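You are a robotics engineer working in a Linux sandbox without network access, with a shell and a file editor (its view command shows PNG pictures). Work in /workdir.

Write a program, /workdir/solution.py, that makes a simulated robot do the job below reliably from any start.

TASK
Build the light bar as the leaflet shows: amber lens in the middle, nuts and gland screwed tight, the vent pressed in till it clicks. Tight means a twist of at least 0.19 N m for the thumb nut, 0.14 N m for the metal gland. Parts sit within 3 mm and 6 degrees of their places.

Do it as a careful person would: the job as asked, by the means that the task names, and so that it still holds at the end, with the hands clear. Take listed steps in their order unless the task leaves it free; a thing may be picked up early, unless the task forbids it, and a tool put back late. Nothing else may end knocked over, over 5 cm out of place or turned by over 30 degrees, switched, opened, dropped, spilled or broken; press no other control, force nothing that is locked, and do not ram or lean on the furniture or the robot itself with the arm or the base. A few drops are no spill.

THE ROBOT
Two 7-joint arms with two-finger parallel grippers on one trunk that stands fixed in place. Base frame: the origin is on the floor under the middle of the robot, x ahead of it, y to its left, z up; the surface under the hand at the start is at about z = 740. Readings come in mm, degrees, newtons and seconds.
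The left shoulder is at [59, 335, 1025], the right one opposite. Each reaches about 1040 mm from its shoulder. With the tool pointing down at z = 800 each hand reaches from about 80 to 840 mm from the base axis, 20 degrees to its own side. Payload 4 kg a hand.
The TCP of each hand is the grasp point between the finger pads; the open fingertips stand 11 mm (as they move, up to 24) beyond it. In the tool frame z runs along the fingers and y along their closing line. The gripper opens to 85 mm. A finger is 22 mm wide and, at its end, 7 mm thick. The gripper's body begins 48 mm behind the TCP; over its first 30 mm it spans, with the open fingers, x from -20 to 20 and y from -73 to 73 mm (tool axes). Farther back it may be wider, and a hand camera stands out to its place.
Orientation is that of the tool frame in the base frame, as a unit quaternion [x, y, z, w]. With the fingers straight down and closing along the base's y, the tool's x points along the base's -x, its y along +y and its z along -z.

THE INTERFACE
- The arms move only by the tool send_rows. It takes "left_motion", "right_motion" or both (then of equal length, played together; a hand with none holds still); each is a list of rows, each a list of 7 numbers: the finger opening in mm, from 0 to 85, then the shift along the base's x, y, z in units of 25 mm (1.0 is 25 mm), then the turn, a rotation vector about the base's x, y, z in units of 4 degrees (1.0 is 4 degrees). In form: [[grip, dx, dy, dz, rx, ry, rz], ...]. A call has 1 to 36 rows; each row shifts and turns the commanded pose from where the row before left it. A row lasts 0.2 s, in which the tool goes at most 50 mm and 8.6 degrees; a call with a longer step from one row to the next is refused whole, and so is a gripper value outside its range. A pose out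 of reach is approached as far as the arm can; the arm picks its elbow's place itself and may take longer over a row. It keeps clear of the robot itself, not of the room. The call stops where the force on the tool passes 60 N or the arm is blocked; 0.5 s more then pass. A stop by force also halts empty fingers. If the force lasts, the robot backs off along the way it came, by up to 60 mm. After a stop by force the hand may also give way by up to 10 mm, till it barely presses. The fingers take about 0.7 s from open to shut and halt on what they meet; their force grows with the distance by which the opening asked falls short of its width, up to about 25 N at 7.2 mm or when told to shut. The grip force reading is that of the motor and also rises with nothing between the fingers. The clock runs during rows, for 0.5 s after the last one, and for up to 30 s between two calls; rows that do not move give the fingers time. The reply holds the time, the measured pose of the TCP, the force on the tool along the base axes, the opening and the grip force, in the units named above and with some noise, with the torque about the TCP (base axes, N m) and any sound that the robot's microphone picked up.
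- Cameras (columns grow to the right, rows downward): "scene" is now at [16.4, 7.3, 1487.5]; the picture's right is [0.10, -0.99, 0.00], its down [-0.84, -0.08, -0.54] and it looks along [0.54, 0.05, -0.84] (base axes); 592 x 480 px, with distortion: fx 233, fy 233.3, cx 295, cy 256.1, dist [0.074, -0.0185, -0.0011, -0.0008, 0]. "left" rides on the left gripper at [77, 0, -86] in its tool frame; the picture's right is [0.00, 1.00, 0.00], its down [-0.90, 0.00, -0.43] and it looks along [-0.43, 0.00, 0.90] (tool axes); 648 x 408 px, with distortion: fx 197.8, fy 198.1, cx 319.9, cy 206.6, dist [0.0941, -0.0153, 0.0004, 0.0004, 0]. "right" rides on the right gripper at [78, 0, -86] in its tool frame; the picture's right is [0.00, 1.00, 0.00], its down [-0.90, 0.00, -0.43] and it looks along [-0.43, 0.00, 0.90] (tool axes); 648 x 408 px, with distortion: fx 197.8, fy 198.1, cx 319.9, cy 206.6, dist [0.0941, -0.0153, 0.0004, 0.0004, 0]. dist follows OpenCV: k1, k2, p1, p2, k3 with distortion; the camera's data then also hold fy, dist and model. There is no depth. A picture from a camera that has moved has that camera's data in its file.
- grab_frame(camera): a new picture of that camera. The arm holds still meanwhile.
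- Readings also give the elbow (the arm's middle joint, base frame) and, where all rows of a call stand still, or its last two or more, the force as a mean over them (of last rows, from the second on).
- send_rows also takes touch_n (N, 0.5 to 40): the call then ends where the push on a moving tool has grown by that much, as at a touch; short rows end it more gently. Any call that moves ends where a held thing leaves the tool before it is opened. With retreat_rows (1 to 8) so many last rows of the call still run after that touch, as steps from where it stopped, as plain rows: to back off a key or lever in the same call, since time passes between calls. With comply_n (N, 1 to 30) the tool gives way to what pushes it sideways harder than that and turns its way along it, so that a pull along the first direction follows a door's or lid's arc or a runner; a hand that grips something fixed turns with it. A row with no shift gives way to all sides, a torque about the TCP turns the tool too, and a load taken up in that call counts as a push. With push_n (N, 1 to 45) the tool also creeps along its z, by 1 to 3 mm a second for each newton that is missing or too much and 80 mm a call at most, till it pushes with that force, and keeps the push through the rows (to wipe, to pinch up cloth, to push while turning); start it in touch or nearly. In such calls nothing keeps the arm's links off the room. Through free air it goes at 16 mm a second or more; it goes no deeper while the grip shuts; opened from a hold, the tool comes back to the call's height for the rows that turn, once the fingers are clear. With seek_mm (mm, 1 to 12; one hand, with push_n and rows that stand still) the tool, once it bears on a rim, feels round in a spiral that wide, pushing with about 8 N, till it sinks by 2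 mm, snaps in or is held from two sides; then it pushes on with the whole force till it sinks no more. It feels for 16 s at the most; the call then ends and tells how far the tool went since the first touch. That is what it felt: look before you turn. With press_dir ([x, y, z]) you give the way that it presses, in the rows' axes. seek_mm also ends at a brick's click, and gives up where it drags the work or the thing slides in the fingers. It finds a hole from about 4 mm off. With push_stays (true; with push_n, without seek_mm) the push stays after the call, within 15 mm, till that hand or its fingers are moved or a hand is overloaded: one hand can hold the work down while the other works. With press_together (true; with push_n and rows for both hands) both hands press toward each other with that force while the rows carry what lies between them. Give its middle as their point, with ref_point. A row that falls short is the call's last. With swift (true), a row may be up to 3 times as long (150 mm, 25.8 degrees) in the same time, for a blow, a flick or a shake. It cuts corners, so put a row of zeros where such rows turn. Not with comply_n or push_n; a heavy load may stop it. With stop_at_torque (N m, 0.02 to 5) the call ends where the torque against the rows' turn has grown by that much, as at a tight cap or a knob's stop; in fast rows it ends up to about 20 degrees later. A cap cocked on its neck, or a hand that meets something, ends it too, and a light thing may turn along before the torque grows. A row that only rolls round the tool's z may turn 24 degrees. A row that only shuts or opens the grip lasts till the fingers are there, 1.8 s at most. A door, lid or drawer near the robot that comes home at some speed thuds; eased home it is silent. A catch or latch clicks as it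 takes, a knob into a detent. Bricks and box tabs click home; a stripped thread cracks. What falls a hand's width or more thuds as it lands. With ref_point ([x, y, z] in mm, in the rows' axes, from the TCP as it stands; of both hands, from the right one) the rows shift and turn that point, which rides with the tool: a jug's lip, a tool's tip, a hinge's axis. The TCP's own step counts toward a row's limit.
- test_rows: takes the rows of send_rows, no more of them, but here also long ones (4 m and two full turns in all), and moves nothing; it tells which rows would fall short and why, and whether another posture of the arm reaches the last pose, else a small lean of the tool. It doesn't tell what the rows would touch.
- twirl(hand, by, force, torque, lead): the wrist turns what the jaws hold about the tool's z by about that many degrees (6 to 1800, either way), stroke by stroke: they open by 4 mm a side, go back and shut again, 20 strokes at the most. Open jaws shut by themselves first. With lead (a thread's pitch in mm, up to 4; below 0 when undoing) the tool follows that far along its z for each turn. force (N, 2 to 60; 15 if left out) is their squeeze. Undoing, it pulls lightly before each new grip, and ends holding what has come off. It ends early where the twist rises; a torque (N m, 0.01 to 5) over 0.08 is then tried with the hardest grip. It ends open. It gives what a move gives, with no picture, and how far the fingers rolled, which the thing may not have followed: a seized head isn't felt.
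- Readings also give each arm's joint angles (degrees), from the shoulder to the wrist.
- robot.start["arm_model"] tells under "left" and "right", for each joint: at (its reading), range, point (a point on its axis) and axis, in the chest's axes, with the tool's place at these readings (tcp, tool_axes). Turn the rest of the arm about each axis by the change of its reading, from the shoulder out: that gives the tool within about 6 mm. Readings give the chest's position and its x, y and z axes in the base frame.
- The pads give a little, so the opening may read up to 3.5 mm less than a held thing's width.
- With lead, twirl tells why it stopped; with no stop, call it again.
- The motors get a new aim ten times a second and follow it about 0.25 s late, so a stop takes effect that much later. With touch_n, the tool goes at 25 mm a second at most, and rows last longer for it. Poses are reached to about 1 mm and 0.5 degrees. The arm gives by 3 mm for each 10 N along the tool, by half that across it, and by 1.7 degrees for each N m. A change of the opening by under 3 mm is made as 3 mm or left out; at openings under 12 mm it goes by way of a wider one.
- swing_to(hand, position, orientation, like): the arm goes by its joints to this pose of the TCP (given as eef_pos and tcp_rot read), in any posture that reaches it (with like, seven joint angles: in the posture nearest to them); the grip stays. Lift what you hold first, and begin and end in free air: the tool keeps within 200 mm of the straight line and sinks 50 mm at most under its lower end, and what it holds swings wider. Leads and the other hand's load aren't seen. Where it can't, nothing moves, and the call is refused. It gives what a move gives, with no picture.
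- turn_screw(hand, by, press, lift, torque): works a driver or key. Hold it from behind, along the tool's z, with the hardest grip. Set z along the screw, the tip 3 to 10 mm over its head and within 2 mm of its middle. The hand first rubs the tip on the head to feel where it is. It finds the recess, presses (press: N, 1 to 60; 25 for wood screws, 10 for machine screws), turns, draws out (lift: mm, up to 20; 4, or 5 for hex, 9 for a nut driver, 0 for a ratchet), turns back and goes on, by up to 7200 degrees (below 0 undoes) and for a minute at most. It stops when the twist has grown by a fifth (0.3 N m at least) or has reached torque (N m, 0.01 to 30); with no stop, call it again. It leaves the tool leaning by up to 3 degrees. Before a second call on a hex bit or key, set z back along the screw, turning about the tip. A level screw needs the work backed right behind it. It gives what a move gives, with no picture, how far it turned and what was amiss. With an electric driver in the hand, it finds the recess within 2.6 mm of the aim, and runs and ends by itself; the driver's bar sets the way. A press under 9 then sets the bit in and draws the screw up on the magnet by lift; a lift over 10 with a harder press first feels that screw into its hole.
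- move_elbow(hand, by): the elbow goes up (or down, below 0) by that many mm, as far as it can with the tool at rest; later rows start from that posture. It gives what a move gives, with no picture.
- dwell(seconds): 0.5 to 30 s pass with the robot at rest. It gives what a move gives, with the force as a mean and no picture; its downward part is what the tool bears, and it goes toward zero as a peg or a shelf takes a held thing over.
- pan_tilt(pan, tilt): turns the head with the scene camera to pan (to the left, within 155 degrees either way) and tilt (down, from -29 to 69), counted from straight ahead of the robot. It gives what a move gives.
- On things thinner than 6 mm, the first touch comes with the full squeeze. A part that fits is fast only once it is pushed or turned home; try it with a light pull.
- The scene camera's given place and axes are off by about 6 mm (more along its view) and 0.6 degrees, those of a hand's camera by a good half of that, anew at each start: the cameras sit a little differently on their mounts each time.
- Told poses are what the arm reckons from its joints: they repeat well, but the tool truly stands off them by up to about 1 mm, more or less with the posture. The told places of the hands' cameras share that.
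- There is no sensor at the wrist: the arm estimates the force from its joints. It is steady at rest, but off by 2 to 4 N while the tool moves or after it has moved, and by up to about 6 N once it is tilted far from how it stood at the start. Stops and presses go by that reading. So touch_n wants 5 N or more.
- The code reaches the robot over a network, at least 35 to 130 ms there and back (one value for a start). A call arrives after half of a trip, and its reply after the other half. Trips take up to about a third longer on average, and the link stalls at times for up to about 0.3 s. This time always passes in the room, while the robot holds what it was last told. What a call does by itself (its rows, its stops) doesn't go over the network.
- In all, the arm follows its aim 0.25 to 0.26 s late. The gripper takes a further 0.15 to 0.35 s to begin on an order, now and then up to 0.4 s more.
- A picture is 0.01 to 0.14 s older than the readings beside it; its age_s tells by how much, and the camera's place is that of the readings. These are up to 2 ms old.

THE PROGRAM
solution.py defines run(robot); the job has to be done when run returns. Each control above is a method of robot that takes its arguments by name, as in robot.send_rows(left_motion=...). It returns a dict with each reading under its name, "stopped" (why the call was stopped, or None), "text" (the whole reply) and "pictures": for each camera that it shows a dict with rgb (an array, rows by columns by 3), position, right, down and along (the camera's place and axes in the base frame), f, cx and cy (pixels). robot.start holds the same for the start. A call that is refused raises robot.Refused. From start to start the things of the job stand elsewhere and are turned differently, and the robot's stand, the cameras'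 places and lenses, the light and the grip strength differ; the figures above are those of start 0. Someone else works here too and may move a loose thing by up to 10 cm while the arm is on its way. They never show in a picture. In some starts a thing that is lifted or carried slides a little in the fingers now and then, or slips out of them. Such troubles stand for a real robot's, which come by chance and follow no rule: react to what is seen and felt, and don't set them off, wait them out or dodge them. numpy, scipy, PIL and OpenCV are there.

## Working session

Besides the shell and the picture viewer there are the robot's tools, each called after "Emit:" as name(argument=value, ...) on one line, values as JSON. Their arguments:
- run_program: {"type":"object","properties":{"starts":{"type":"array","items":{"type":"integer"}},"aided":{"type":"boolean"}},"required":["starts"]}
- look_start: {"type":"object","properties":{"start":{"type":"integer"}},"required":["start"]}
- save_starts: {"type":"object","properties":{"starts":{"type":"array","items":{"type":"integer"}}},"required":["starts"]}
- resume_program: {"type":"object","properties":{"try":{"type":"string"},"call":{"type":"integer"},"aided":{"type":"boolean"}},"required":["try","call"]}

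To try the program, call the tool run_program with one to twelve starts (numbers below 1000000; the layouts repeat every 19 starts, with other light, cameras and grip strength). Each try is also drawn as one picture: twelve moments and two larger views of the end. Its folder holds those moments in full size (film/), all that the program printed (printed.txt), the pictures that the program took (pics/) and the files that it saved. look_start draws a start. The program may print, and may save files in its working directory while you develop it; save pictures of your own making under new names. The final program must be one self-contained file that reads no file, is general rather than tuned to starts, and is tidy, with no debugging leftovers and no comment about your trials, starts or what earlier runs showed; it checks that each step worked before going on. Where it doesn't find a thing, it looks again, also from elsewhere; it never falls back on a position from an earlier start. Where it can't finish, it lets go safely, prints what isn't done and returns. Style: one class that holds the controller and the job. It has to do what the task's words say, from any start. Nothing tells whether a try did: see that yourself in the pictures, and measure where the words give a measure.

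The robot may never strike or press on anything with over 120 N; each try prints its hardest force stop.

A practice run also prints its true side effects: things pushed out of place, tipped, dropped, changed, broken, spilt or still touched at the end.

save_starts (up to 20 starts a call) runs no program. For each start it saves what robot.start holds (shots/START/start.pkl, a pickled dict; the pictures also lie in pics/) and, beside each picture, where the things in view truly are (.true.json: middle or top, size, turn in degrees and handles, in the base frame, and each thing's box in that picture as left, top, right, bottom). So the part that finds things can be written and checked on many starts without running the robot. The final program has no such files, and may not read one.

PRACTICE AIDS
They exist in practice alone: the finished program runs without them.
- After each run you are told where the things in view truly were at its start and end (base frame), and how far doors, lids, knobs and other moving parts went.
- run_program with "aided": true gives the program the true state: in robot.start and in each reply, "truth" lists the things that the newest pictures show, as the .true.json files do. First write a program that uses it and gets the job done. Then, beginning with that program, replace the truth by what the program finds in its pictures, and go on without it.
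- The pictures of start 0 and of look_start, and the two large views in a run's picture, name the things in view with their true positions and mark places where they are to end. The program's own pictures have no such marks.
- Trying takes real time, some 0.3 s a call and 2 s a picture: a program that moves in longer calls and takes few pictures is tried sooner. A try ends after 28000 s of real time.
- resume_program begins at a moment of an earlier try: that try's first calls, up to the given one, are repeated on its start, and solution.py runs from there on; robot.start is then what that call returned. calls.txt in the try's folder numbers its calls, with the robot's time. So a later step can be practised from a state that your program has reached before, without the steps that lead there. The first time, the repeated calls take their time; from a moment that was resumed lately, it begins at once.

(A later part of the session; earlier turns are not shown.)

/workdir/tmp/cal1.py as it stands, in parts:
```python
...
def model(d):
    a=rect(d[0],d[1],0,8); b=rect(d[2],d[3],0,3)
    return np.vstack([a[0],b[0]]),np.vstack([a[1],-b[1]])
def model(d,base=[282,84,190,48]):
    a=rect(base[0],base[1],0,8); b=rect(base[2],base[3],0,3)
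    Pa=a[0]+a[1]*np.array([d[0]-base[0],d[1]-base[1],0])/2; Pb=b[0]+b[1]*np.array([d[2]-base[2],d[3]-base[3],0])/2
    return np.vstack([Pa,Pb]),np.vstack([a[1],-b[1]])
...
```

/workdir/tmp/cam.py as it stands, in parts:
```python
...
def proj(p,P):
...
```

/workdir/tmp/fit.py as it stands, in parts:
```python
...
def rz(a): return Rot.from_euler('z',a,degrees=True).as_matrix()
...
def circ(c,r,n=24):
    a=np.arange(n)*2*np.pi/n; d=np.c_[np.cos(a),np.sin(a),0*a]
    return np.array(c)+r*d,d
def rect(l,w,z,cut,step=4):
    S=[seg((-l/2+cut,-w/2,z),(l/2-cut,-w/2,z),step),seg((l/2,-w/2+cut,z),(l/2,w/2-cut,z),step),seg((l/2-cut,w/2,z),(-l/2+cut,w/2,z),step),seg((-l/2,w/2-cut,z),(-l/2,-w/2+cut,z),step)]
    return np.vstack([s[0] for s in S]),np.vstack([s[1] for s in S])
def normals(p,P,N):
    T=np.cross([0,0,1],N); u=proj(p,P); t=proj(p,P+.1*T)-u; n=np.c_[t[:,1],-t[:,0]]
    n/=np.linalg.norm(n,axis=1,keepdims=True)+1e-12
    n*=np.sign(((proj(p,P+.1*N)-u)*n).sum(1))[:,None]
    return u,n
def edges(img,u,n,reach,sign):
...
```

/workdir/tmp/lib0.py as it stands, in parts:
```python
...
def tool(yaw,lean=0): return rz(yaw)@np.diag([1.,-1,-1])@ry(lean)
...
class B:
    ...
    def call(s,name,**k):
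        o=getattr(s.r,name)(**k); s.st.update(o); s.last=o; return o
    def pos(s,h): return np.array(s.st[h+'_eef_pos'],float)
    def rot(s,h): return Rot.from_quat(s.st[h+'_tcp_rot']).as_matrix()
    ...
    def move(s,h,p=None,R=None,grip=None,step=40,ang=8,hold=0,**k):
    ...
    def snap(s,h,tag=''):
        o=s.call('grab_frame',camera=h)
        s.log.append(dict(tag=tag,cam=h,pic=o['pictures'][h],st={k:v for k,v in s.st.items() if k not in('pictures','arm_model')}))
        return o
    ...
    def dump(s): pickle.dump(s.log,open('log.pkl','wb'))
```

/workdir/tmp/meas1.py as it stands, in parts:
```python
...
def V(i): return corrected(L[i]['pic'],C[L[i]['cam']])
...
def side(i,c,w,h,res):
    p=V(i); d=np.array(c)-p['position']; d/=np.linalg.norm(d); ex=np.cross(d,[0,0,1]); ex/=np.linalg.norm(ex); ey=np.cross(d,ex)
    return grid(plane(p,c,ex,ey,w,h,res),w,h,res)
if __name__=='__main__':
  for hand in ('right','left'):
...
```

View /workdir/tmp/a.png

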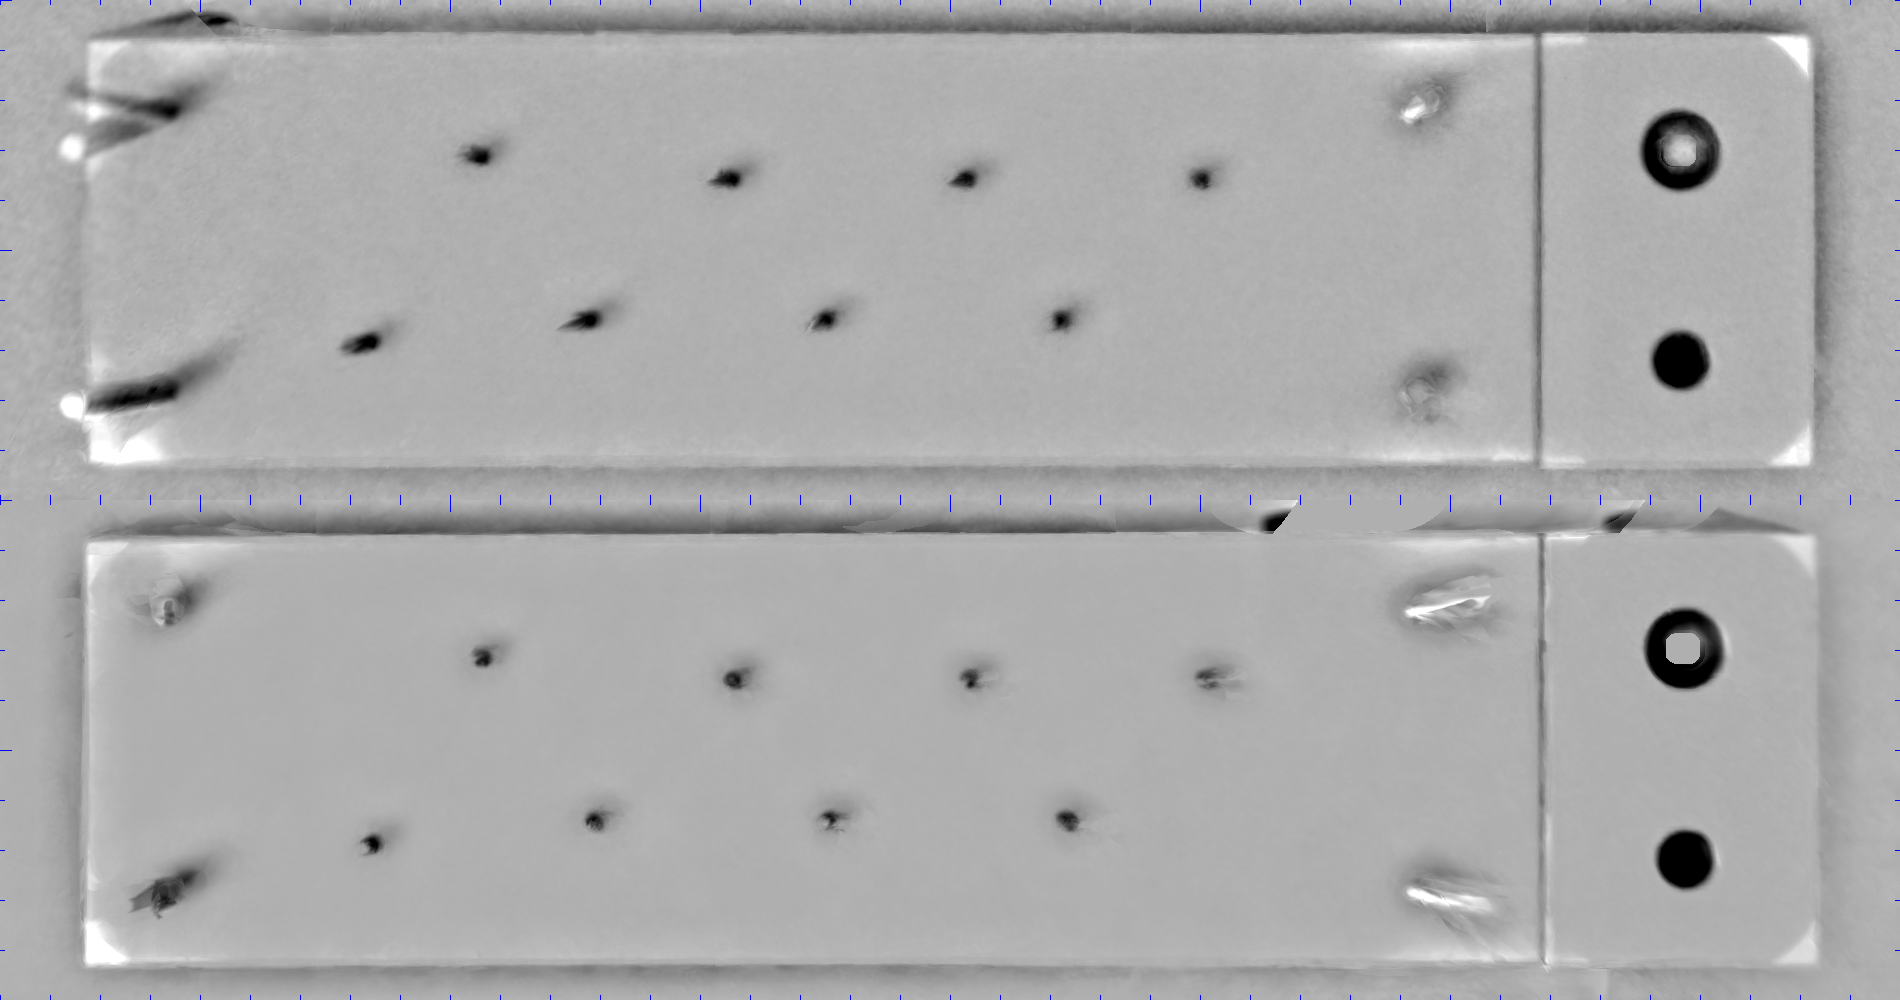

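```bash
cd /workdir/tmp; cat > meas5.py <<'E'
from meas1 import *
def fitit(name,I,x,model,chan,reaches=(4,2,2),thr=4,far=230,prior=None):
    x=np.array(x,float)
    def world(x):
        parts=model(x[4:]); P=np.vstack([p[0] for p in parts]); N=np.vstack([p[1] for p in parts])
        sg=np.concatenate([np.full(len(p[0]),p[2]) for p in parts]); wall=np.concatenate([np.full(len(p[0]),p[3]) for p in parts])
        R=rz(x[3]); return P@R.T+x[:3],N@R.T,sg,wall
    x0=x.copy()
    for reach in reaches:
        P,N,sg,wall=world(x); obs=[]
        for i in I:
            q=V(i); f=q['rgb'].astype(np.float32); im=cv2.GaussianBlur(f@np.array(chan,np.float32),(0,0),.5)
            u,n=normals(q,P,N); e,w=edges(im,u,n,reach,sg[:,None]) if False else edges(im,u,n*sg[:,None],reach,1)
            ok=(w>thr)&((((q['position']-P)*N).sum(1)*wall<=3))&(np.linalg.norm(q['position']-P,axis=1)<far); obs.append((q,ok,e[ok],n[ok]))
        s=least_squares(lambda x:np.concatenate([((proj(q,world(x)[0][ok])-e)*n).sum(1) for q,ok,e,n in obs]+[(x-x0)*(.02 if prior is None else np.array(prior))]),x,loss='cauchy',f_scale=.3); x=s.x
    print(name,x.round(2),np.median(abs(s.fun)).round(2),len(s.fun)); return x
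def R_(l,w,z,cut,l0,w0,step=2):
    P,N=rect(l0,w0,z,cut,step); return P+N*np.array([l-l0,w-w0,0])/2,N
if __name__=='__main__':
    for I in (range(0,15),range(39,54)):
        fitit('gasket',I,[410.5,-29,755.3,-84.05,281.8,84.1,125.6,28,3.3],lambda d:[(*R_(d[0],d[1],0,8,282,84,4),-1,1)]+[(*circ((a*d[2],b*d[3],0),d[4],16),1,0) for a in(1,-1) for b in (1,-1)],[1,-1,0])
    fitit('module',range(74,80),[573,433,748.6,10,38,9.7,14.1,14.1,2.2],lambda d:[(*R_(d[0],d[0],0,4,38,38),-1,1),(*circ((0,0,0),d[1]),1,0)]+[(*circ((a*d[2],a*d[3],0),d[4],16),1,0) for a in(1,-1)],[0,0,1])
    fitit('module',range(74,80),[475,489,748.6,105,38,9.7,14.1,14.1,2.2],lambda d:[(*R_(d[0],d[0],0,4,38,38),-1,1),(*circ((0,0,0),d[1]),1,0)]+[(*circ((a*d[2],a*d[3],0),d[4],16),1,0) for a in(1,-1)],[0,0,1])
    fitit('driver label',range(68,74),[710,230,761.5,23,31.5,21],lambda d:[(*R_(d[0],d[1],0,2,31,21),-1,0)],[1,0,0])
    fitit('driver body',range(68,74),[710,230,761,23,35.5,26.5],lambda d:[(*R_(d[0],d[1],0,3,35,26),-1,1)],[-1,0,1])
    fitit('driver ears',range(68,74),[710,230,744,23,11,18.6,2.2],lambda d:[(*circ((a*d[0],a*d[1],0),d[2],16),1,0) for a in(1,-1)],[-1,0,1])
    fitit('lens',range(74,80),[558,343,755,0,19],lambda d:[(*circ((0,0,0),d[0],48),-1,1)],[0,0,1])
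    fitit('nut',range(31,39),[375,-266,758,0,12.2],lambda d:[(*circ((0,0,0),d[0],48),1,1)],[0,1,0])
    fitit('vent',range(31,39),[464,-227,757,0,9],lambda d:[(*circ((0,0,0),d[0],48),-1,1)],[1,0,-1],reaches=(8,4,2,2))
    fitit('hood',[28,29,30],[656,-8,745,-90,282,84,125.6,28,3.3],lambda d:[(*R_(d[0],d[1],0,8,282,84,4),1,1)]+[(*circ((a*d[2],b*d[3],0),d[4],16),1,0) for a in(1,-1) for b in (1,-1)],[0,1,0],thr=2)
    fitit('hood',[66,67],[656,-9,745,-90,282,84,125.6,28,3.3],lambda d:[(*R_(d[0],d[1],0,8,282,84,4),1,1)]+[(*circ((a*d[2],b*d[3],0),d[4],16),1,0) for a in(1,-1) for b in (1,-1)],[0,1,0],thr=2)
    fitit('block',[37,38,36,34],[528,-287,757,-90,106,43,-26,8,27,6],lambda d:[(*R_(d[0],d[1],0,4,106,43),-1,1),(*circ((d[2],0,0),d[3]),1,0),(*circ((d[4],0,0),d[5]),1,0)],[0,1,0],reaches=(10,6,4,2,2))
E
python3 meas5.py
```

```text
gasket [410.14 -28.23 754.92 -84.11 281.73  84.04 124.83  27.97   2.94] 0.14 1603
gasket [410.74 -29.93 755.59 -84.   281.67  83.96 124.88  27.98   3.11] 0.1 1567
module [572.27 432.3  749.09  10.37  38.23   9.88  13.96  13.96   1.85] 0.19 496
module [474.62 488.49 749.05 104.9   38.03   9.93  13.99  13.97   1.88] 0.12 267
driver label [709.58 229.64 762.41  22.73  31.26  20.27] 0.11 258
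driver body [709.46 229.7  761.93  22.78  35.65  26.64] 0.18 220
driver ears [709.49 229.73 742.3   22.93  11.08  18.33   1.93] 0.19 166
lens [557.95 342.57 754.09   0.12  19.03] 0.18 147
nut [ 373.11 -265.45  758.17    0.05   11.92] 0.24 150
vent [ 462.25 -226.41  755.03   -0.08    9.97] 0.12 25
hood [655.31  -7.77 744.39 -89.78 280.69  84.41 124.56  27.83   3.38] 0.32 433
hood [656.38 -25.11 742.83 -89.62 314.39  85.13 141.21  28.11   3.59] 0.16 245
block [ 523.7  -289.04  753.02  -90.94  109.77   32.02  -29.59    1.74   27.44    2.47] 0.3 129
```

```bash
cd /workdir; cat >> tmp/lib0.py <<'E'
def servo(b,h,p,R,n=3,show=False):
    for i in range(n):
        b.move(h,p,R,hold=1)
        e=b.pos(h)-p; w=np.degrees(Rot.from_matrix(b.rot(h)@R.T).as_rotvec())
        if show: print('  servo',e.round(2),w.round(2))
        if np.abs(e).max()<.16 and np.abs(w).max()<.1: break
def still(b,h,n=3,**k): return b.call('send_rows',**{h+'_motion':[[float(b.grip[h]),0,0,0,0,0,0]]*n},**k)
def setgrip(b,h,g):
    b.grip[h]=g; return still(b,h,1)
def brief(b,h,tag=''):
    s=b.st; print(tag,s[h+'_eef_pos'],'F',s[h+'_force'],'w',s[h+'_grip_width'],s[h+'_grip_force'],s['stopped'] or '',[l for l in b.last['text'].split('\n') if 'sound' in l or 'hear' in l] or '')
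def truth(b,name): print([(t['centre'],t['yaw'],t['tilt']) for t in b.st['truth'] if t['name']==name])
E
cp tmp/lib0.py solution.py; cat >> solution.py <<'E'
def run(robot):
    b=B(robot); h='left'
    b.move('right',[400,-560,1000],tool(90))
    b.move(h,[500,330,900],tool(-90))
    for g in (85,60,38,24):
        setgrip(b,h,g); servo(b,h,np.array([490,330,770.]),tool(-90),show=g==85)
        b.move(h,[490,330,745],step=1,touch_n=6); brief(b,h,f'touch {g}')
        if g==85: print(b.last['text'])
        for k in range(3):
            still(b,h); brief(b,h,'  ')
            b.move(h,b.pos(h)+[0,0,1.],hold=1)
        b.move(h,[490,330,775])
    # module
    R=tool(10.37-90)
    setgrip(b,h,52)
    b.move(h,[572.3,432.3,820],R); servo(b,h,np.array([572.3,432.3,780]),R,show=True)
    servo(b,h,np.array([572.3,432.3,765]),R,show=True); brief(b,h,'at'); b.snap(h,'pre')
    setgrip(b,h,30); brief(b,h,'grip'); still(b,h); brief(b,h,'grip');b.snap(h,'held')
    b.move(h,[572.3,432.3,830]); brief(b,h,'lift'); b.snap(h,'lifted')
    by=-91.66; c=np.array([541.34,13.12,0])+rz(by)@[-57.1,0.1,0]
    R=tool(by)
    b.move(h,c+[0,0,830],R); servo(b,h,c+[0,0,799],R,show=True); b.snap(h,'over')
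    for k in range(14):
        b.move(h,c+[0,0,798-k],R,hold=2); brief(b,h,'down')
        if b.st[h+'_force'][2]>8: break
    b.snap(h,'down'); truth(b,'led module')
    setgrip(b,h,48); b.move(h,c+[0,0,830]); b.snap(h,'done'); truth(b,'led module')
    b.dump()
E
```

```text
(no output)
```

Emit:
run_program(starts=[0], aided=true)

```text
start 0: the program ran to its end; ended at 102 s after 87 calls; force stops 0; side effects: none; picture: runs/006_start0/film.png
truly, at the start (base frame, mm): finned lamp base middle [542.0, 15.0, 759.0], turned -92.0 degrees; potted driver middle [710.0, 231.0, 751.0], turned 23.0 degrees; led module middle [573.0, 434.0, 744.0], turned -170.0 degrees; reflector cup middle [637.0, 341.0, 752.0], turned -138.0 degrees; flood lens middle [558.0, 344.0, 749.0], turned -5.0 degrees; led module middle [475.0, 490.0, 744.0], turned 105.0 degrees; reflector cup middle [445.0, 236.0, 752.0], turned 176.0 degrees; amber lens middle [398.0, 379.0, 749.0], turned -50.0 degrees; led module middle [360.0, 303.0, 744.0], turned -23.0 degrees; reflector cup middle [636.0, 168.0, 752.0], turned -6.0 degrees; flood lens middle [642.0, 231.0, 749.0], turned 12.0 degrees; lamp gasket middle [411.0, -29.0, 754.0], turned -84.0 degrees; lamp hood middle [686.0, -15.0, 761.0], turned -90.0 degrees; thumb nut middle [618.0, -224.0, 749.0], turned -94.0 degrees; thumb nut middle [717.0, -226.0, 749.0], turned -122.0 degrees; thumb nut middle [317.0, -128.0, 749.0], turned 158.0 degrees
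truly, at the end (base frame, mm): finned lamp base middle [542.0, 15.0, 759.0], turned -92.0 degrees; potted driver middle [710.0, 231.0, 751.0], turned 23.0 degrees; led module middle [575.0, 434.0, 744.0], turned -168.0 degrees; reflector cup middle [637.0, 341.0, 752.0], turned -138.0 degrees; flood lens middle [559.0, 344.0, 749.0], turned -6.0 degrees; led module middle [475.0, 490.0, 744.0], turned 105.0 degrees; reflector cup middle [445.0, 236.0, 752.0], turned 176.0 degrees; amber lens middle [398.0, 379.0, 749.0], turned -50.0 degrees; led module middle [360.0, 303.0, 744.0], turned -23.0 degrees; reflector cup middle [636.0, 168.0, 752.0], turned -6.0 degrees; flood lens middle [642.0, 231.0, 749.0], turned 12.0 degrees; lamp gasket middle [411.0, -29.0, 754.0], turned -84.0 degrees; lamp hood middle [686.0, -15.0, 761.0], turned -90.0 degrees; thumb nut middle [618.0, -224.0, 749.0], turned -94.0 degrees; thumb nut middle [717.0, -226.0, 749.0], turned -122.0 degrees; thumb nut middle [317.0, -128.0, 749.0], turned 158.0 degrees
, 0.4] w 38.4 0.1  
   [490.0, 329.6, 765.0] F [0.4, 0.1, -0.5] w 38.4 0.1  
STOP stopped in row 11 (left hand): the force on the tool changed by as much as was asked; the commanded pose now lies on the row's line, as far along as the tool got
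touch 24 [490.7, 329.9, 764.0] F [0.7, 0.4, 0.8] w 24.3 0.0 stopped in row 11 (left hand): the force on the tool changed by as much as was asked; the commanded pose now lies on the row's line, as far along as the tool got 
   [490.7, 329.9, 764.0] F [0.7, 0.5, 0.2] w 24.3 0.0  
   [490.1, 329.8, 765.1] F [0.7, 1.0, 0.1] w 24.3 0.1  
   [490.3, 329.9, 766.2] F [0.0, 0.6, -0.7] w 24.3 0.1  
  servo [0.6 0.8 0.6] [ 0.35 -0.29  0.02]
  servo [-0.7 -0.3 -0.1] [ 0.    0.   -0.39]
  servo [ 0.3 -0.2  0. ] [0.   0.   0.18]
  servo [-0.2  1.  -0.1] [0.   0.   0.18]
  servo [ 0.  -1.1  0.1] [ 0.01 -0.16 -0.23]
  servo [-0.1  0.5  0.1] [ 0.09 -0.07  0.18]
at [572.2, 432.8, 765.1] F [-0.1, -0.4, 0.0] w 52.5 0.1  
grip [572.2, 432.8, 765.1] F [-0.1, -0.4, -0.4] w 38.1 25.3  
grip [572.2, 432.8, 765.1] F [-0.1, -0.2, -0.3] w 38.1 24.3  
STOP stopped in row 2 (left hand): the held thing left the tool; the commanded pose is now the measured one
lift [572.8, 432.0, 830.4] F [0.4, 0.3, -1.2] w 27.5 0.2 stopped in row 2 (left hand): the held thing left the tool; the commanded pose is now the measured one 
  servo [-0.39  0.11  0.3 ] [0.   0.   0.04]
  servo [1.01 0.41 0.6 ] [0.   0.   0.04]
  servo [-0.09  0.11 -0.5 ] [0.   0.   0.04]
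down [543.0, 70.3, 798.6] F [-0.6, 2.3, 0.8] w 30.7 0.1  
down [542.9, 69.4, 796.6] F [0.4, 0.6, 0.4] w 30.7 0.1  
down [543.3, 70.7, 795.9] F [0.6, -0.2, -0.1] w 30.7 0.0  
down [543.1, 70.5, 794.6] F [0.2, -0.1, 0.4] w 30.7 0.1  
down [543.2, 69.3, 793.8] F [0.4, 0.8, 0.5] w 30.7 0.1  
down [543.2, 70.4, 794.0] F [0.6, 0.4, 0.2] w 30.7 0.0  
down [543.1, 70.3, 791.6] F [0.0, 0.3, 0.8] w 30.7 0.0  
down [543.1, 70.3, 791.7] F [-0.1, 0.3, 0.9] w 30.7 0.3  
down [543.1, 70.4, 789.6] F [0.3, 1.8, 0.4] w 30.7 0.1  
down [543.1, 70.3, 788.6] F [-0.1, 0.6, 0.6] w 30.7 0.0  
down [543.2, 70.3, 788.7] F [-0.1, 0.5, 0.6] w 30.7 0.1  
down [542.9, 70.3, 787.5] F [0.8, 1.3, 2.5] w 30.4 0.1  
down [543.3, 70.3, 787.5] F [0.0, 1.5, 3.8] w 30.7 0.6  
down [543.2, 70.2, 787.5] F [-0.1, 2.1, 9.1] w 30.7 0.3  
[([575.0, 434.0, 744.0], -168.0, 0), ([475.0, 490.0, 744.0], 105.0, 0), ([360.0, 303.0, 744.0], -23.0, 0)]
[([575.0, 434.0, 744.0], -168.0, 0), ([475.0, 490.0, 744.0], 105.0, 0), ([360.0, 303.0, 744.0], -23.0, 0)]
```

```bash
cd /workdir; d=$(ls -d runs/* | tail -1); cat $d/printed.txt | head -60
```

```text
  servo [-0.3 -0.1 -0.1] [-0.08  0.24 -0.32]
  servo [0.1 0.1 0.1] [ 0.   -0.32  0.16]
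  servo [ 0.1 -0.1  0. ] [0.41 0.24 0.16]
STOP stopped in row 16 (left hand): the force on the tool changed by as much as was asked; the commanded pose now lies on the row's line, as far along as the tool got
touch 85 [490.9, 330.0, 759.6] F [0.1, 0.5, 1.4] w 85.1 0.0 stopped in row 16 (left hand): the force on the tool changed by as much as was asked; the commanded pose now lies on the row's line, as far along as the tool got 
clock: 14.6
left_eef_pos: [490.9, 330.0, 759.6]
left_tcp_rot: [0.709, -0.705, -0.001, -0.004]
left_force: [0.1, 0.5, 1.4]
left_wrist_torque: [-0.05, -0.07, 0.16]
left_grip_width: 85.1
left_grip_force: 0.0
left_joint angles: [-2.5, 41.0, -3.8, 109.7, 6.0, 29.2, 84.1]
left_elbow: [334.9, 346.9, 1341.8]
right_eef_pos: [400.2, -559.9, 1000.3]
right_tcp_rot: [0.706, 0.708, 0.002, -0.001]
right_force: [-0.9, -0.7, -0.9]
right_wrist_torque: [0.21, -0.32, 0.02]
right_grip_width: 85.1
right_grip_force: 0.1
right_joint angles: [-42.0, 17.0, -10.1, 95.3, 2.9, 68.0, 121.4]
right_elbow: [147.0, -416.1, 1427.1]
left joints allow a turn about the tool's z of: [140.0, -330.0]
chest position: [0.1, -0.1, 1024.8]
chest axes: [[1.0, 0.0, 0.0], [0.0, 1.0, 0.0], [0.0, 0.0, 1.0]]
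head pan, tilt: [5.7, 57.4]
stopped in row 16 (left hand): the force on the tool changed by as much as was asked; the commanded pose now lies on the row's line, as far along as the tool got
   [490.9, 330.0, 759.6] F [0.0, 0.8, 1.8] w 85.1 0.0  
   [490.2, 329.8, 760.4] F [-0.2, -0.2, -0.1] w 85.1 0.0  
   [490.2, 329.9, 761.2] F [-0.1, 0.5, -0.5] w 85.1 0.1  
STOP stopped in row 17 (left hand): the force on the tool changed by as much as was asked; the commanded pose now lies on the row's line, as far along as the tool got
touch 60 [489.8, 329.9, 759.1] F [-0.3, -0.4, 1.8] w 60.5 0.1 stopped in row 17 (left hand): the force on the tool changed by as much as was asked; the commanded pose now lies on the row's line, as far along as the tool got 
   [489.9, 329.9, 759.1] F [-0.4, -0.2, 1.6] w 60.5 0.3  
   [489.8, 329.9, 759.1] F [0.5, 0.0, 0.2] w 60.5 0.1  
   [489.5, 329.7, 760.5] F [0.3, 0.2, -0.7] w 60.5 0.1  
STOP stopped in row 11 (left hand): the force on the tool changed by as much as was asked; the commanded pose now lies on the row's line, as far along as the tool got
touch 38 [490.1, 329.5, 762.9] F [0.8, 0.0, 0.8] w 38.4 0.1 stopped in row 11 (left hand): the force on the tool changed by as much as was asked; the commanded pose now lies on the row's line, as far along as the tool got 
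   [490.1, 329.5, 762.9] F [0.7, -0.1, 0.7] w 38.4 0.0  
   [489.1, 329.5, 763.8] F [-0.9, 0.4, 0.4] w 38.4 0.1  
   [490.0, 329.6, 765.0] F [0.4, 0.1, -0.5] w 38.4 0.1  
STOP stopped in row 11 (left hand): the force on the tool changed by as much as was asked; the commanded pose now lies on the row's line, as far along as the tool got
touch 24 [490.7, 329.9, 764.0] F [0.7, 0.4, 0.8] w 24.3 0.0 stopped in row 11 (left hand): the force on the tool changed by as much as was asked; the commanded pose now lies on the row's line, as far along as the tool got 
   [490.7, 329.9, 764.0] F [0.7, 0.5, 0.2] w 24.3 0.0  
   [490.1, 329.8, 765.1] F [0.7, 1.0, 0.1] w 24.3 0.1  
   [490.3, 329.9, 766.2] F [0.0, 0.6, -0.7] w 24.3 0.1  
  servo [0.6 0.8 0.6] [ 0.35 -0.29  0.02]
  servo [-0.7 -0.3 -0.1] [ 0.    0.   -0.39]
  servo [ 0.3 -0.2  0. ] [0.   0.   0.18]
  servo [-0.2  1.  -0.1] [0.   0.   0.18]
  servo [ 0.  -1.1  0.1] [ 0.01 -0.16 -0.23]
  servo [-0.1  0.5  0.1] [ 0.09 -0.07  0.18]
at [572.2, 432.8, 765.1] F [-0.1, -0.4, 0.0] w 52.5 0.1  
grip [572.2, 432.8, 765.1] F [-0.1, -0.4, -0.4] w 38.1 25.3  
grip [572.2, 432.8, 765.1] F [-0.1, -0.2, -0.3] w 38.1 24.3  
STOP stopped in row 2 (left hand): the held thing left the tool; the commanded pose is now the measured one
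lift [572.8, 432.0, 830.4] F [0.4, 0.3, -1.2] w 27.5 0.2 stopped in row 2 (left hand): the held thing left the tool; the commanded pose is now the measured one 
  servo [-0.39  0.11  0.3 ] [0.   0.   0.04]
  servo [1.01 0.41 0.6 ] [0.   0.   0.04]
  servo [-0.09  0.11 -0.5 ] [0.   0.   0.04]
down [543.0, 70.3, 798.6] F [-0.6, 2.3, 0.8] w 30.7 0.1  
```

```bash
cd /workdir; cp tmp/lib0.py solution.py; cat >> solution.py <<'E'
def run(robot):
    b=B(robot); h='left'
    b.move('right',[400,-560,1000],tool(90))
    b.move(h,[540,100,860],tool(-90),grip=40,hold=2)
    c=np.array([540,100,860.]); R=tool(-90)
    def step(d,n=1,hold=0,**k):
        nonlocal c
        d=np.array(d,float); c=c+d
        b.call('send_rows',left_motion=[[40,*(d/n/25),0,0,0]]*n+[[40,0,0,0,0,0,0]]*hold,**k)
        w=np.degrees(Rot.from_matrix(b.rot(h)@R.T).as_rotvec())
        return ' '.join(f'{v:5.1f}' for v in b.pos(h)-c)+' |'+' '.join(f'{v:5.2f}' for v in w)+' |'+' '.join(f'{v:5.1f}' for v in b.st[h+'_joint angles'])
    for name,d,n,hold in (('zero',[0,0,0],1,0),('z-.5',[0,0,-.5],1,0),('y+.2',[0,.2,0],1,0),('x+.2',[.2,0,0],1,2)):
        print(name)
        for i in range(3 if name=='zero' else 12): print(step(d,n,hold))
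    print('updown')
    for i in range(5): print(step([0,0,10],1)); print(step([0,0,-10],5))
    print('comply')
    for i in range(4): print(step([0,0,-2],2,comply_n=5))
    print('touch')
    for i in range(4): print(step([0,0,-2],2,touch_n=8))
E
```

```text
(no output)
```

Emit:
run_program(starts=[0])

```text
start 0: the program ran to its end; ended at 60 s after 59 calls; force stops 0; side effects: none; picture: runs/007_start0/film.png
truly, at the start (base frame, mm): finned lamp base middle [542.0, 15.0, 759.0], turned -92.0 degrees; potted driver middle [710.0, 231.0, 751.0], turned 23.0 degrees; led module middle [573.0, 434.0, 744.0], turned -170.0 degrees; reflector cup middle [637.0, 341.0, 752.0], turned -138.0 degrees; flood lens middle [558.0, 344.0, 749.0], turned -5.0 degrees; led module middle [475.0, 490.0, 744.0], turned 105.0 degrees; reflector cup middle [445.0, 236.0, 752.0], turned 176.0 degrees; amber lens middle [398.0, 379.0, 749.0], turned -50.0 degrees; led module middle [360.0, 303.0, 744.0], turned -23.0 degrees; reflector cup middle [636.0, 168.0, 752.0], turned -6.0 degrees; flood lens middle [642.0, 231.0, 749.0], turned 12.0 degrees; lamp gasket middle [411.0, -29.0, 754.0], turned -84.0 degrees; lamp hood middle [686.0, -15.0, 761.0], turned -90.0 degrees; thumb nut middle [618.0, -224.0, 749.0], turned -94.0 degrees; thumb nut middle [717.0, -226.0, 749.0], turned -122.0 degrees; thumb nut middle [317.0, -128.0, 749.0], turned 158.0 degrees
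truly, at the end (base frame, mm): finned lamp base middle [542.0, 15.0, 759.0], turned -92.0 degrees; potted driver middle [710.0, 231.0, 751.0], turned 23.0 degrees; led module middle [573.0, 434.0, 744.0], turned -170.0 degrees; reflector cup middle [637.0, 341.0, 752.0], turned -138.0 degrees; flood lens middle [558.0, 344.0, 749.0], turned -5.0 degrees; led module middle [475.0, 490.0, 744.0], turned 105.0 degrees; reflector cup middle [445.0, 236.0, 752.0], turned 176.0 degrees; amber lens middle [398.0, 379.0, 749.0], turned -50.0 degrees; led module middle [360.0, 303.0, 744.0], turned -23.0 degrees; reflector cup middle [636.0, 168.0, 752.0], turned -6.0 degrees; flood lens middle [642.0, 231.0, 749.0], turned 12.0 degrees; lamp gasket middle [411.0, -29.0, 754.0], turned -84.0 degrees; lamp hood middle [686.0, -15.0, 761.0], turned -90.0 degrees; thumb nut middle [618.0, -224.0, 749.0], turned -94.0 degrees; thumb nut middle [717.0, -226.0, 749.0], turned -122.0 degrees; thumb nut middle [317.0, -128.0, 749.0], turned 158.0 degrees
  -0.6  -0.2 |-0.08 -0.24 -0.08 | 21.7  40.8  -6.0  84.5   4.7  54.7  61.1
x+.2
  0.1  -0.6  -0.2 |-0.08 -0.24 -0.08 | 21.7  40.8  -6.0  84.5   4.7  54.7  61.1
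 -0.1  -0.7  -0.2 |-0.08 -0.24 -0.08 | 21.7  40.8  -6.0  84.5   4.7  54.7  61.1
 -0.3  -0.7  -0.2 |-0.08 -0.24 -0.08 | 21.7  40.8  -6.0  84.5   4.7  54.7  61.1
 -0.5  -0.7  -0.2 |-0.08 -0.24 -0.08 | 21.7  40.8  -6.0  84.5   4.7  54.7  61.1
 -0.7  -0.7  -0.2 |-0.08 -0.24 -0.08 | 21.7  40.8  -6.0  84.5   4.7  54.7  61.1
  0.1  -0.4  -0.2 |-0.08 -0.24 -0.08 | 21.7  40.9  -6.0  84.3   4.7  54.8  61.2
 -0.1  -0.4  -0.1 |-0.08 -0.24 -0.08 | 21.7  40.9  -6.0  84.3   4.7  54.8  61.2
 -0.3  -0.4  -0.2 |-0.08 -0.24 -0.08 | 21.7  40.9  -6.0  84.3   4.7  54.8  61.2
 -0.5  -0.4  -0.2 |-0.08 -0.24 -0.08 | 21.7  40.9  -6.0  84.3   4.7  54.8  61.2
 -0.7  -0.4  -0.2 |-0.08 -0.24 -0.08 | 21.7  40.9  -6.0  84.3   4.7  54.8  61.2
  0.2  -0.2  -0.2 |-0.08 -0.24 -0.08 | 21.6  41.0  -6.0  84.1   4.7  54.9  61.2
  0.1  -0.2   0.0 |-0.08 -0.24 -0.08 | 21.6  41.0  -6.0  84.1   4.7  54.9  61.2
updown
 -0.1   0.1   0.0 |-0.24 -0.24 -0.08 | 21.5  40.2  -6.1  83.6   4.7  56.2  61.3
 -0.1  -0.3  -0.1 |-0.08 -0.24 -0.08 | 21.6  41.1  -6.1  84.1   4.8  54.9  61.2
 -0.1   0.2   0.1 |-0.24 -0.24 -0.00 | 21.5  40.2  -6.2  83.5   4.8  56.2  61.2
 -0.4  -0.4  -0.8 |-0.08 -0.08 -0.08 | 21.5  41.1  -6.2  84.1   4.9  54.9  61.1
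 -0.3  -0.3   0.3 |-0.24 -0.24 -0.08 | 21.4  40.2  -6.3  83.6   4.8  56.2  61.1
 -0.3  -0.3  -0.3 |-0.08 -0.24 -0.08 | 21.5  41.1  -6.3  84.1   5.0  54.9  61.0
  0.1   0.4   0.1 |-0.24 -0.24 -0.00 | 21.3  40.2  -6.4  83.4   4.9  56.3  61.1
 -0.3  -0.6  -0.6 | 0.00  0.00 -0.16 | 21.9  41.1  -5.6  83.9   4.5  55.1  61.4
 -0.2  -0.5  -0.2 |-0.08 -0.08 -0.16 | 21.8  40.3  -5.7  83.4   4.4  56.4  61.4
 -0.6  -0.4  -0.6 | 0.00  0.00 -0.16 | 21.8  41.1  -5.7  83.9   4.5  55.1  61.3
comply
 -0.6  -0.3  -0.3 | 0.00 -0.16 -0.16 | 21.8  41.2  -5.7  84.1   4.6  54.8  61.3
 -0.2  -0.4  -0.1 |-0.08 -0.08 -0.16 | 21.8  41.4  -5.7  84.2   4.6  54.5  61.3
 -0.3  -0.5   0.1 |-0.08 -0.08 -0.16 | 21.8  41.5  -5.7  84.3   4.6  54.3  61.3
  0.1  -0.8  -0.3 |-0.08 -0.08 -0.16 | 21.8  41.8  -5.7  84.3   4.6  54.0  61.3
touch
  0.3  -0.8  -0.1 |-0.08 -0.08 -0.16 | 21.8  41.9  -5.7  84.4   4.7  53.8  61.2
 -0.0  -0.5   0.0 | 0.00 -0.16 -0.16 | 21.9  42.1  -5.6  84.5   4.7  53.5  61.2
  0.3  -0.4   0.1 | 0.00 -0.16 -0.00 | 21.8  42.3  -5.6  84.6   4.7  53.3  61.2
  0.1  -0.4  -0.1 | 0.00 -0.16 -0.16 | 21.8  42.4  -5.6  84.8   4.7  53.0  61.2
```

```bash
cd /workdir; d=$(ls -d runs/* | tail -1); cat $d/printed.txt | head -26
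```

```text
zero
 -0.3  -0.1   0.0 |-0.24 -0.24 -0.08 | 22.0  40.4  -6.0  84.0   4.6  55.6  60.9
 -0.3  -0.1  -0.1 |-0.08 -0.24 -0.08 | 22.0  40.4  -6.0  84.0   4.6  55.6  60.9
 -0.3  -0.1  -0.1 |-0.08 -0.24 -0.08 | 22.0  40.4  -6.0  84.0   4.6  55.6  60.9
z-.5
 -0.3  -0.1   0.5 |-0.08 -0.24 -0.08 | 22.0  40.4  -6.0  84.0   4.6  55.6  60.9
 -0.5  -0.1  -0.1 |-0.08 -0.24 -0.08 | 22.0  40.5  -6.0  84.1   4.6  55.4  60.9
 -0.5  -0.1   0.4 |-0.08 -0.24 -0.08 | 22.0  40.5  -6.0  84.1   4.6  55.4  60.9
 -0.4  -0.2  -0.1 |-0.08 -0.24 -0.08 | 22.0  40.6  -6.0  84.2   4.7  55.3  60.9
 -0.4  -0.2   0.4 |-0.08 -0.24 -0.08 | 22.0  40.6  -6.0  84.2   4.7  55.3  60.9
 -0.5  -0.3  -0.1 |-0.08 -0.24 -0.08 | 22.0  40.6  -6.0  84.2   4.7  55.1  60.9
 -0.5  -0.3   0.5 |-0.08 -0.24 -0.08 | 22.0  40.6  -6.0  84.2   4.7  55.1  60.9
 -0.3  -0.4  -0.3 |-0.08 -0.24 -0.08 | 22.0  40.7  -6.0  84.3   4.7  55.0  60.9
 -0.3  -0.4   0.3 |-0.08 -0.24 -0.08 | 22.0  40.7  -6.0  84.3   4.7  55.0  60.9
 -0.5  -0.2  -0.3 |-0.08 -0.24 -0.08 | 22.0  40.8  -5.9  84.4   4.7  54.9  60.9
 -0.4  -0.2   0.3 |-0.08 -0.24 -0.08 | 22.0  40.8  -6.0  84.3   4.7  54.9  60.9
 -0.3  -0.3  -0.1 |-0.08 -0.24 -0.08 | 22.0  40.9  -5.9  84.4   4.7  54.7  60.9
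y+.2
 -0.2  -0.5   0.0 |-0.08 -0.24 -0.08 | 22.0  40.9  -5.9  84.4   4.7  54.7  60.9
 -0.2  -0.7   0.0 |-0.08 -0.24 -0.08 | 22.0  40.9  -5.9  84.4   4.7  54.7  60.9
 -0.2  -0.9   0.0 |-0.08 -0.24 -0.08 | 22.0  40.9  -5.9  84.4   4.7  54.7  60.9
 -0.5   0.2  -0.1 |-0.24 -0.24 -0.00 | 21.9  40.8  -6.0  84.5   4.7  54.7  61.0
 -0.5  -0.1   0.0 |-0.08 -0.24 -0.08 | 21.9  40.8  -6.0  84.5   4.7  54.7  61.0
 -0.5  -0.3  -0.1 |-0.08 -0.24 -0.08 | 21.9  40.8  -6.0  84.5   4.7  54.7  60.9
 -0.5  -0.5  -0.1 |-0.08 -0.24 -0.08 | 21.9  40.8  -6.0  84.5   4.7  54.7  60.9
 -0.5  -0.7  -0.1 |-0.08 -0.24 -0.08 | 21.9  40.8  -6.0  84.5   4.7  54.7  60.9
```

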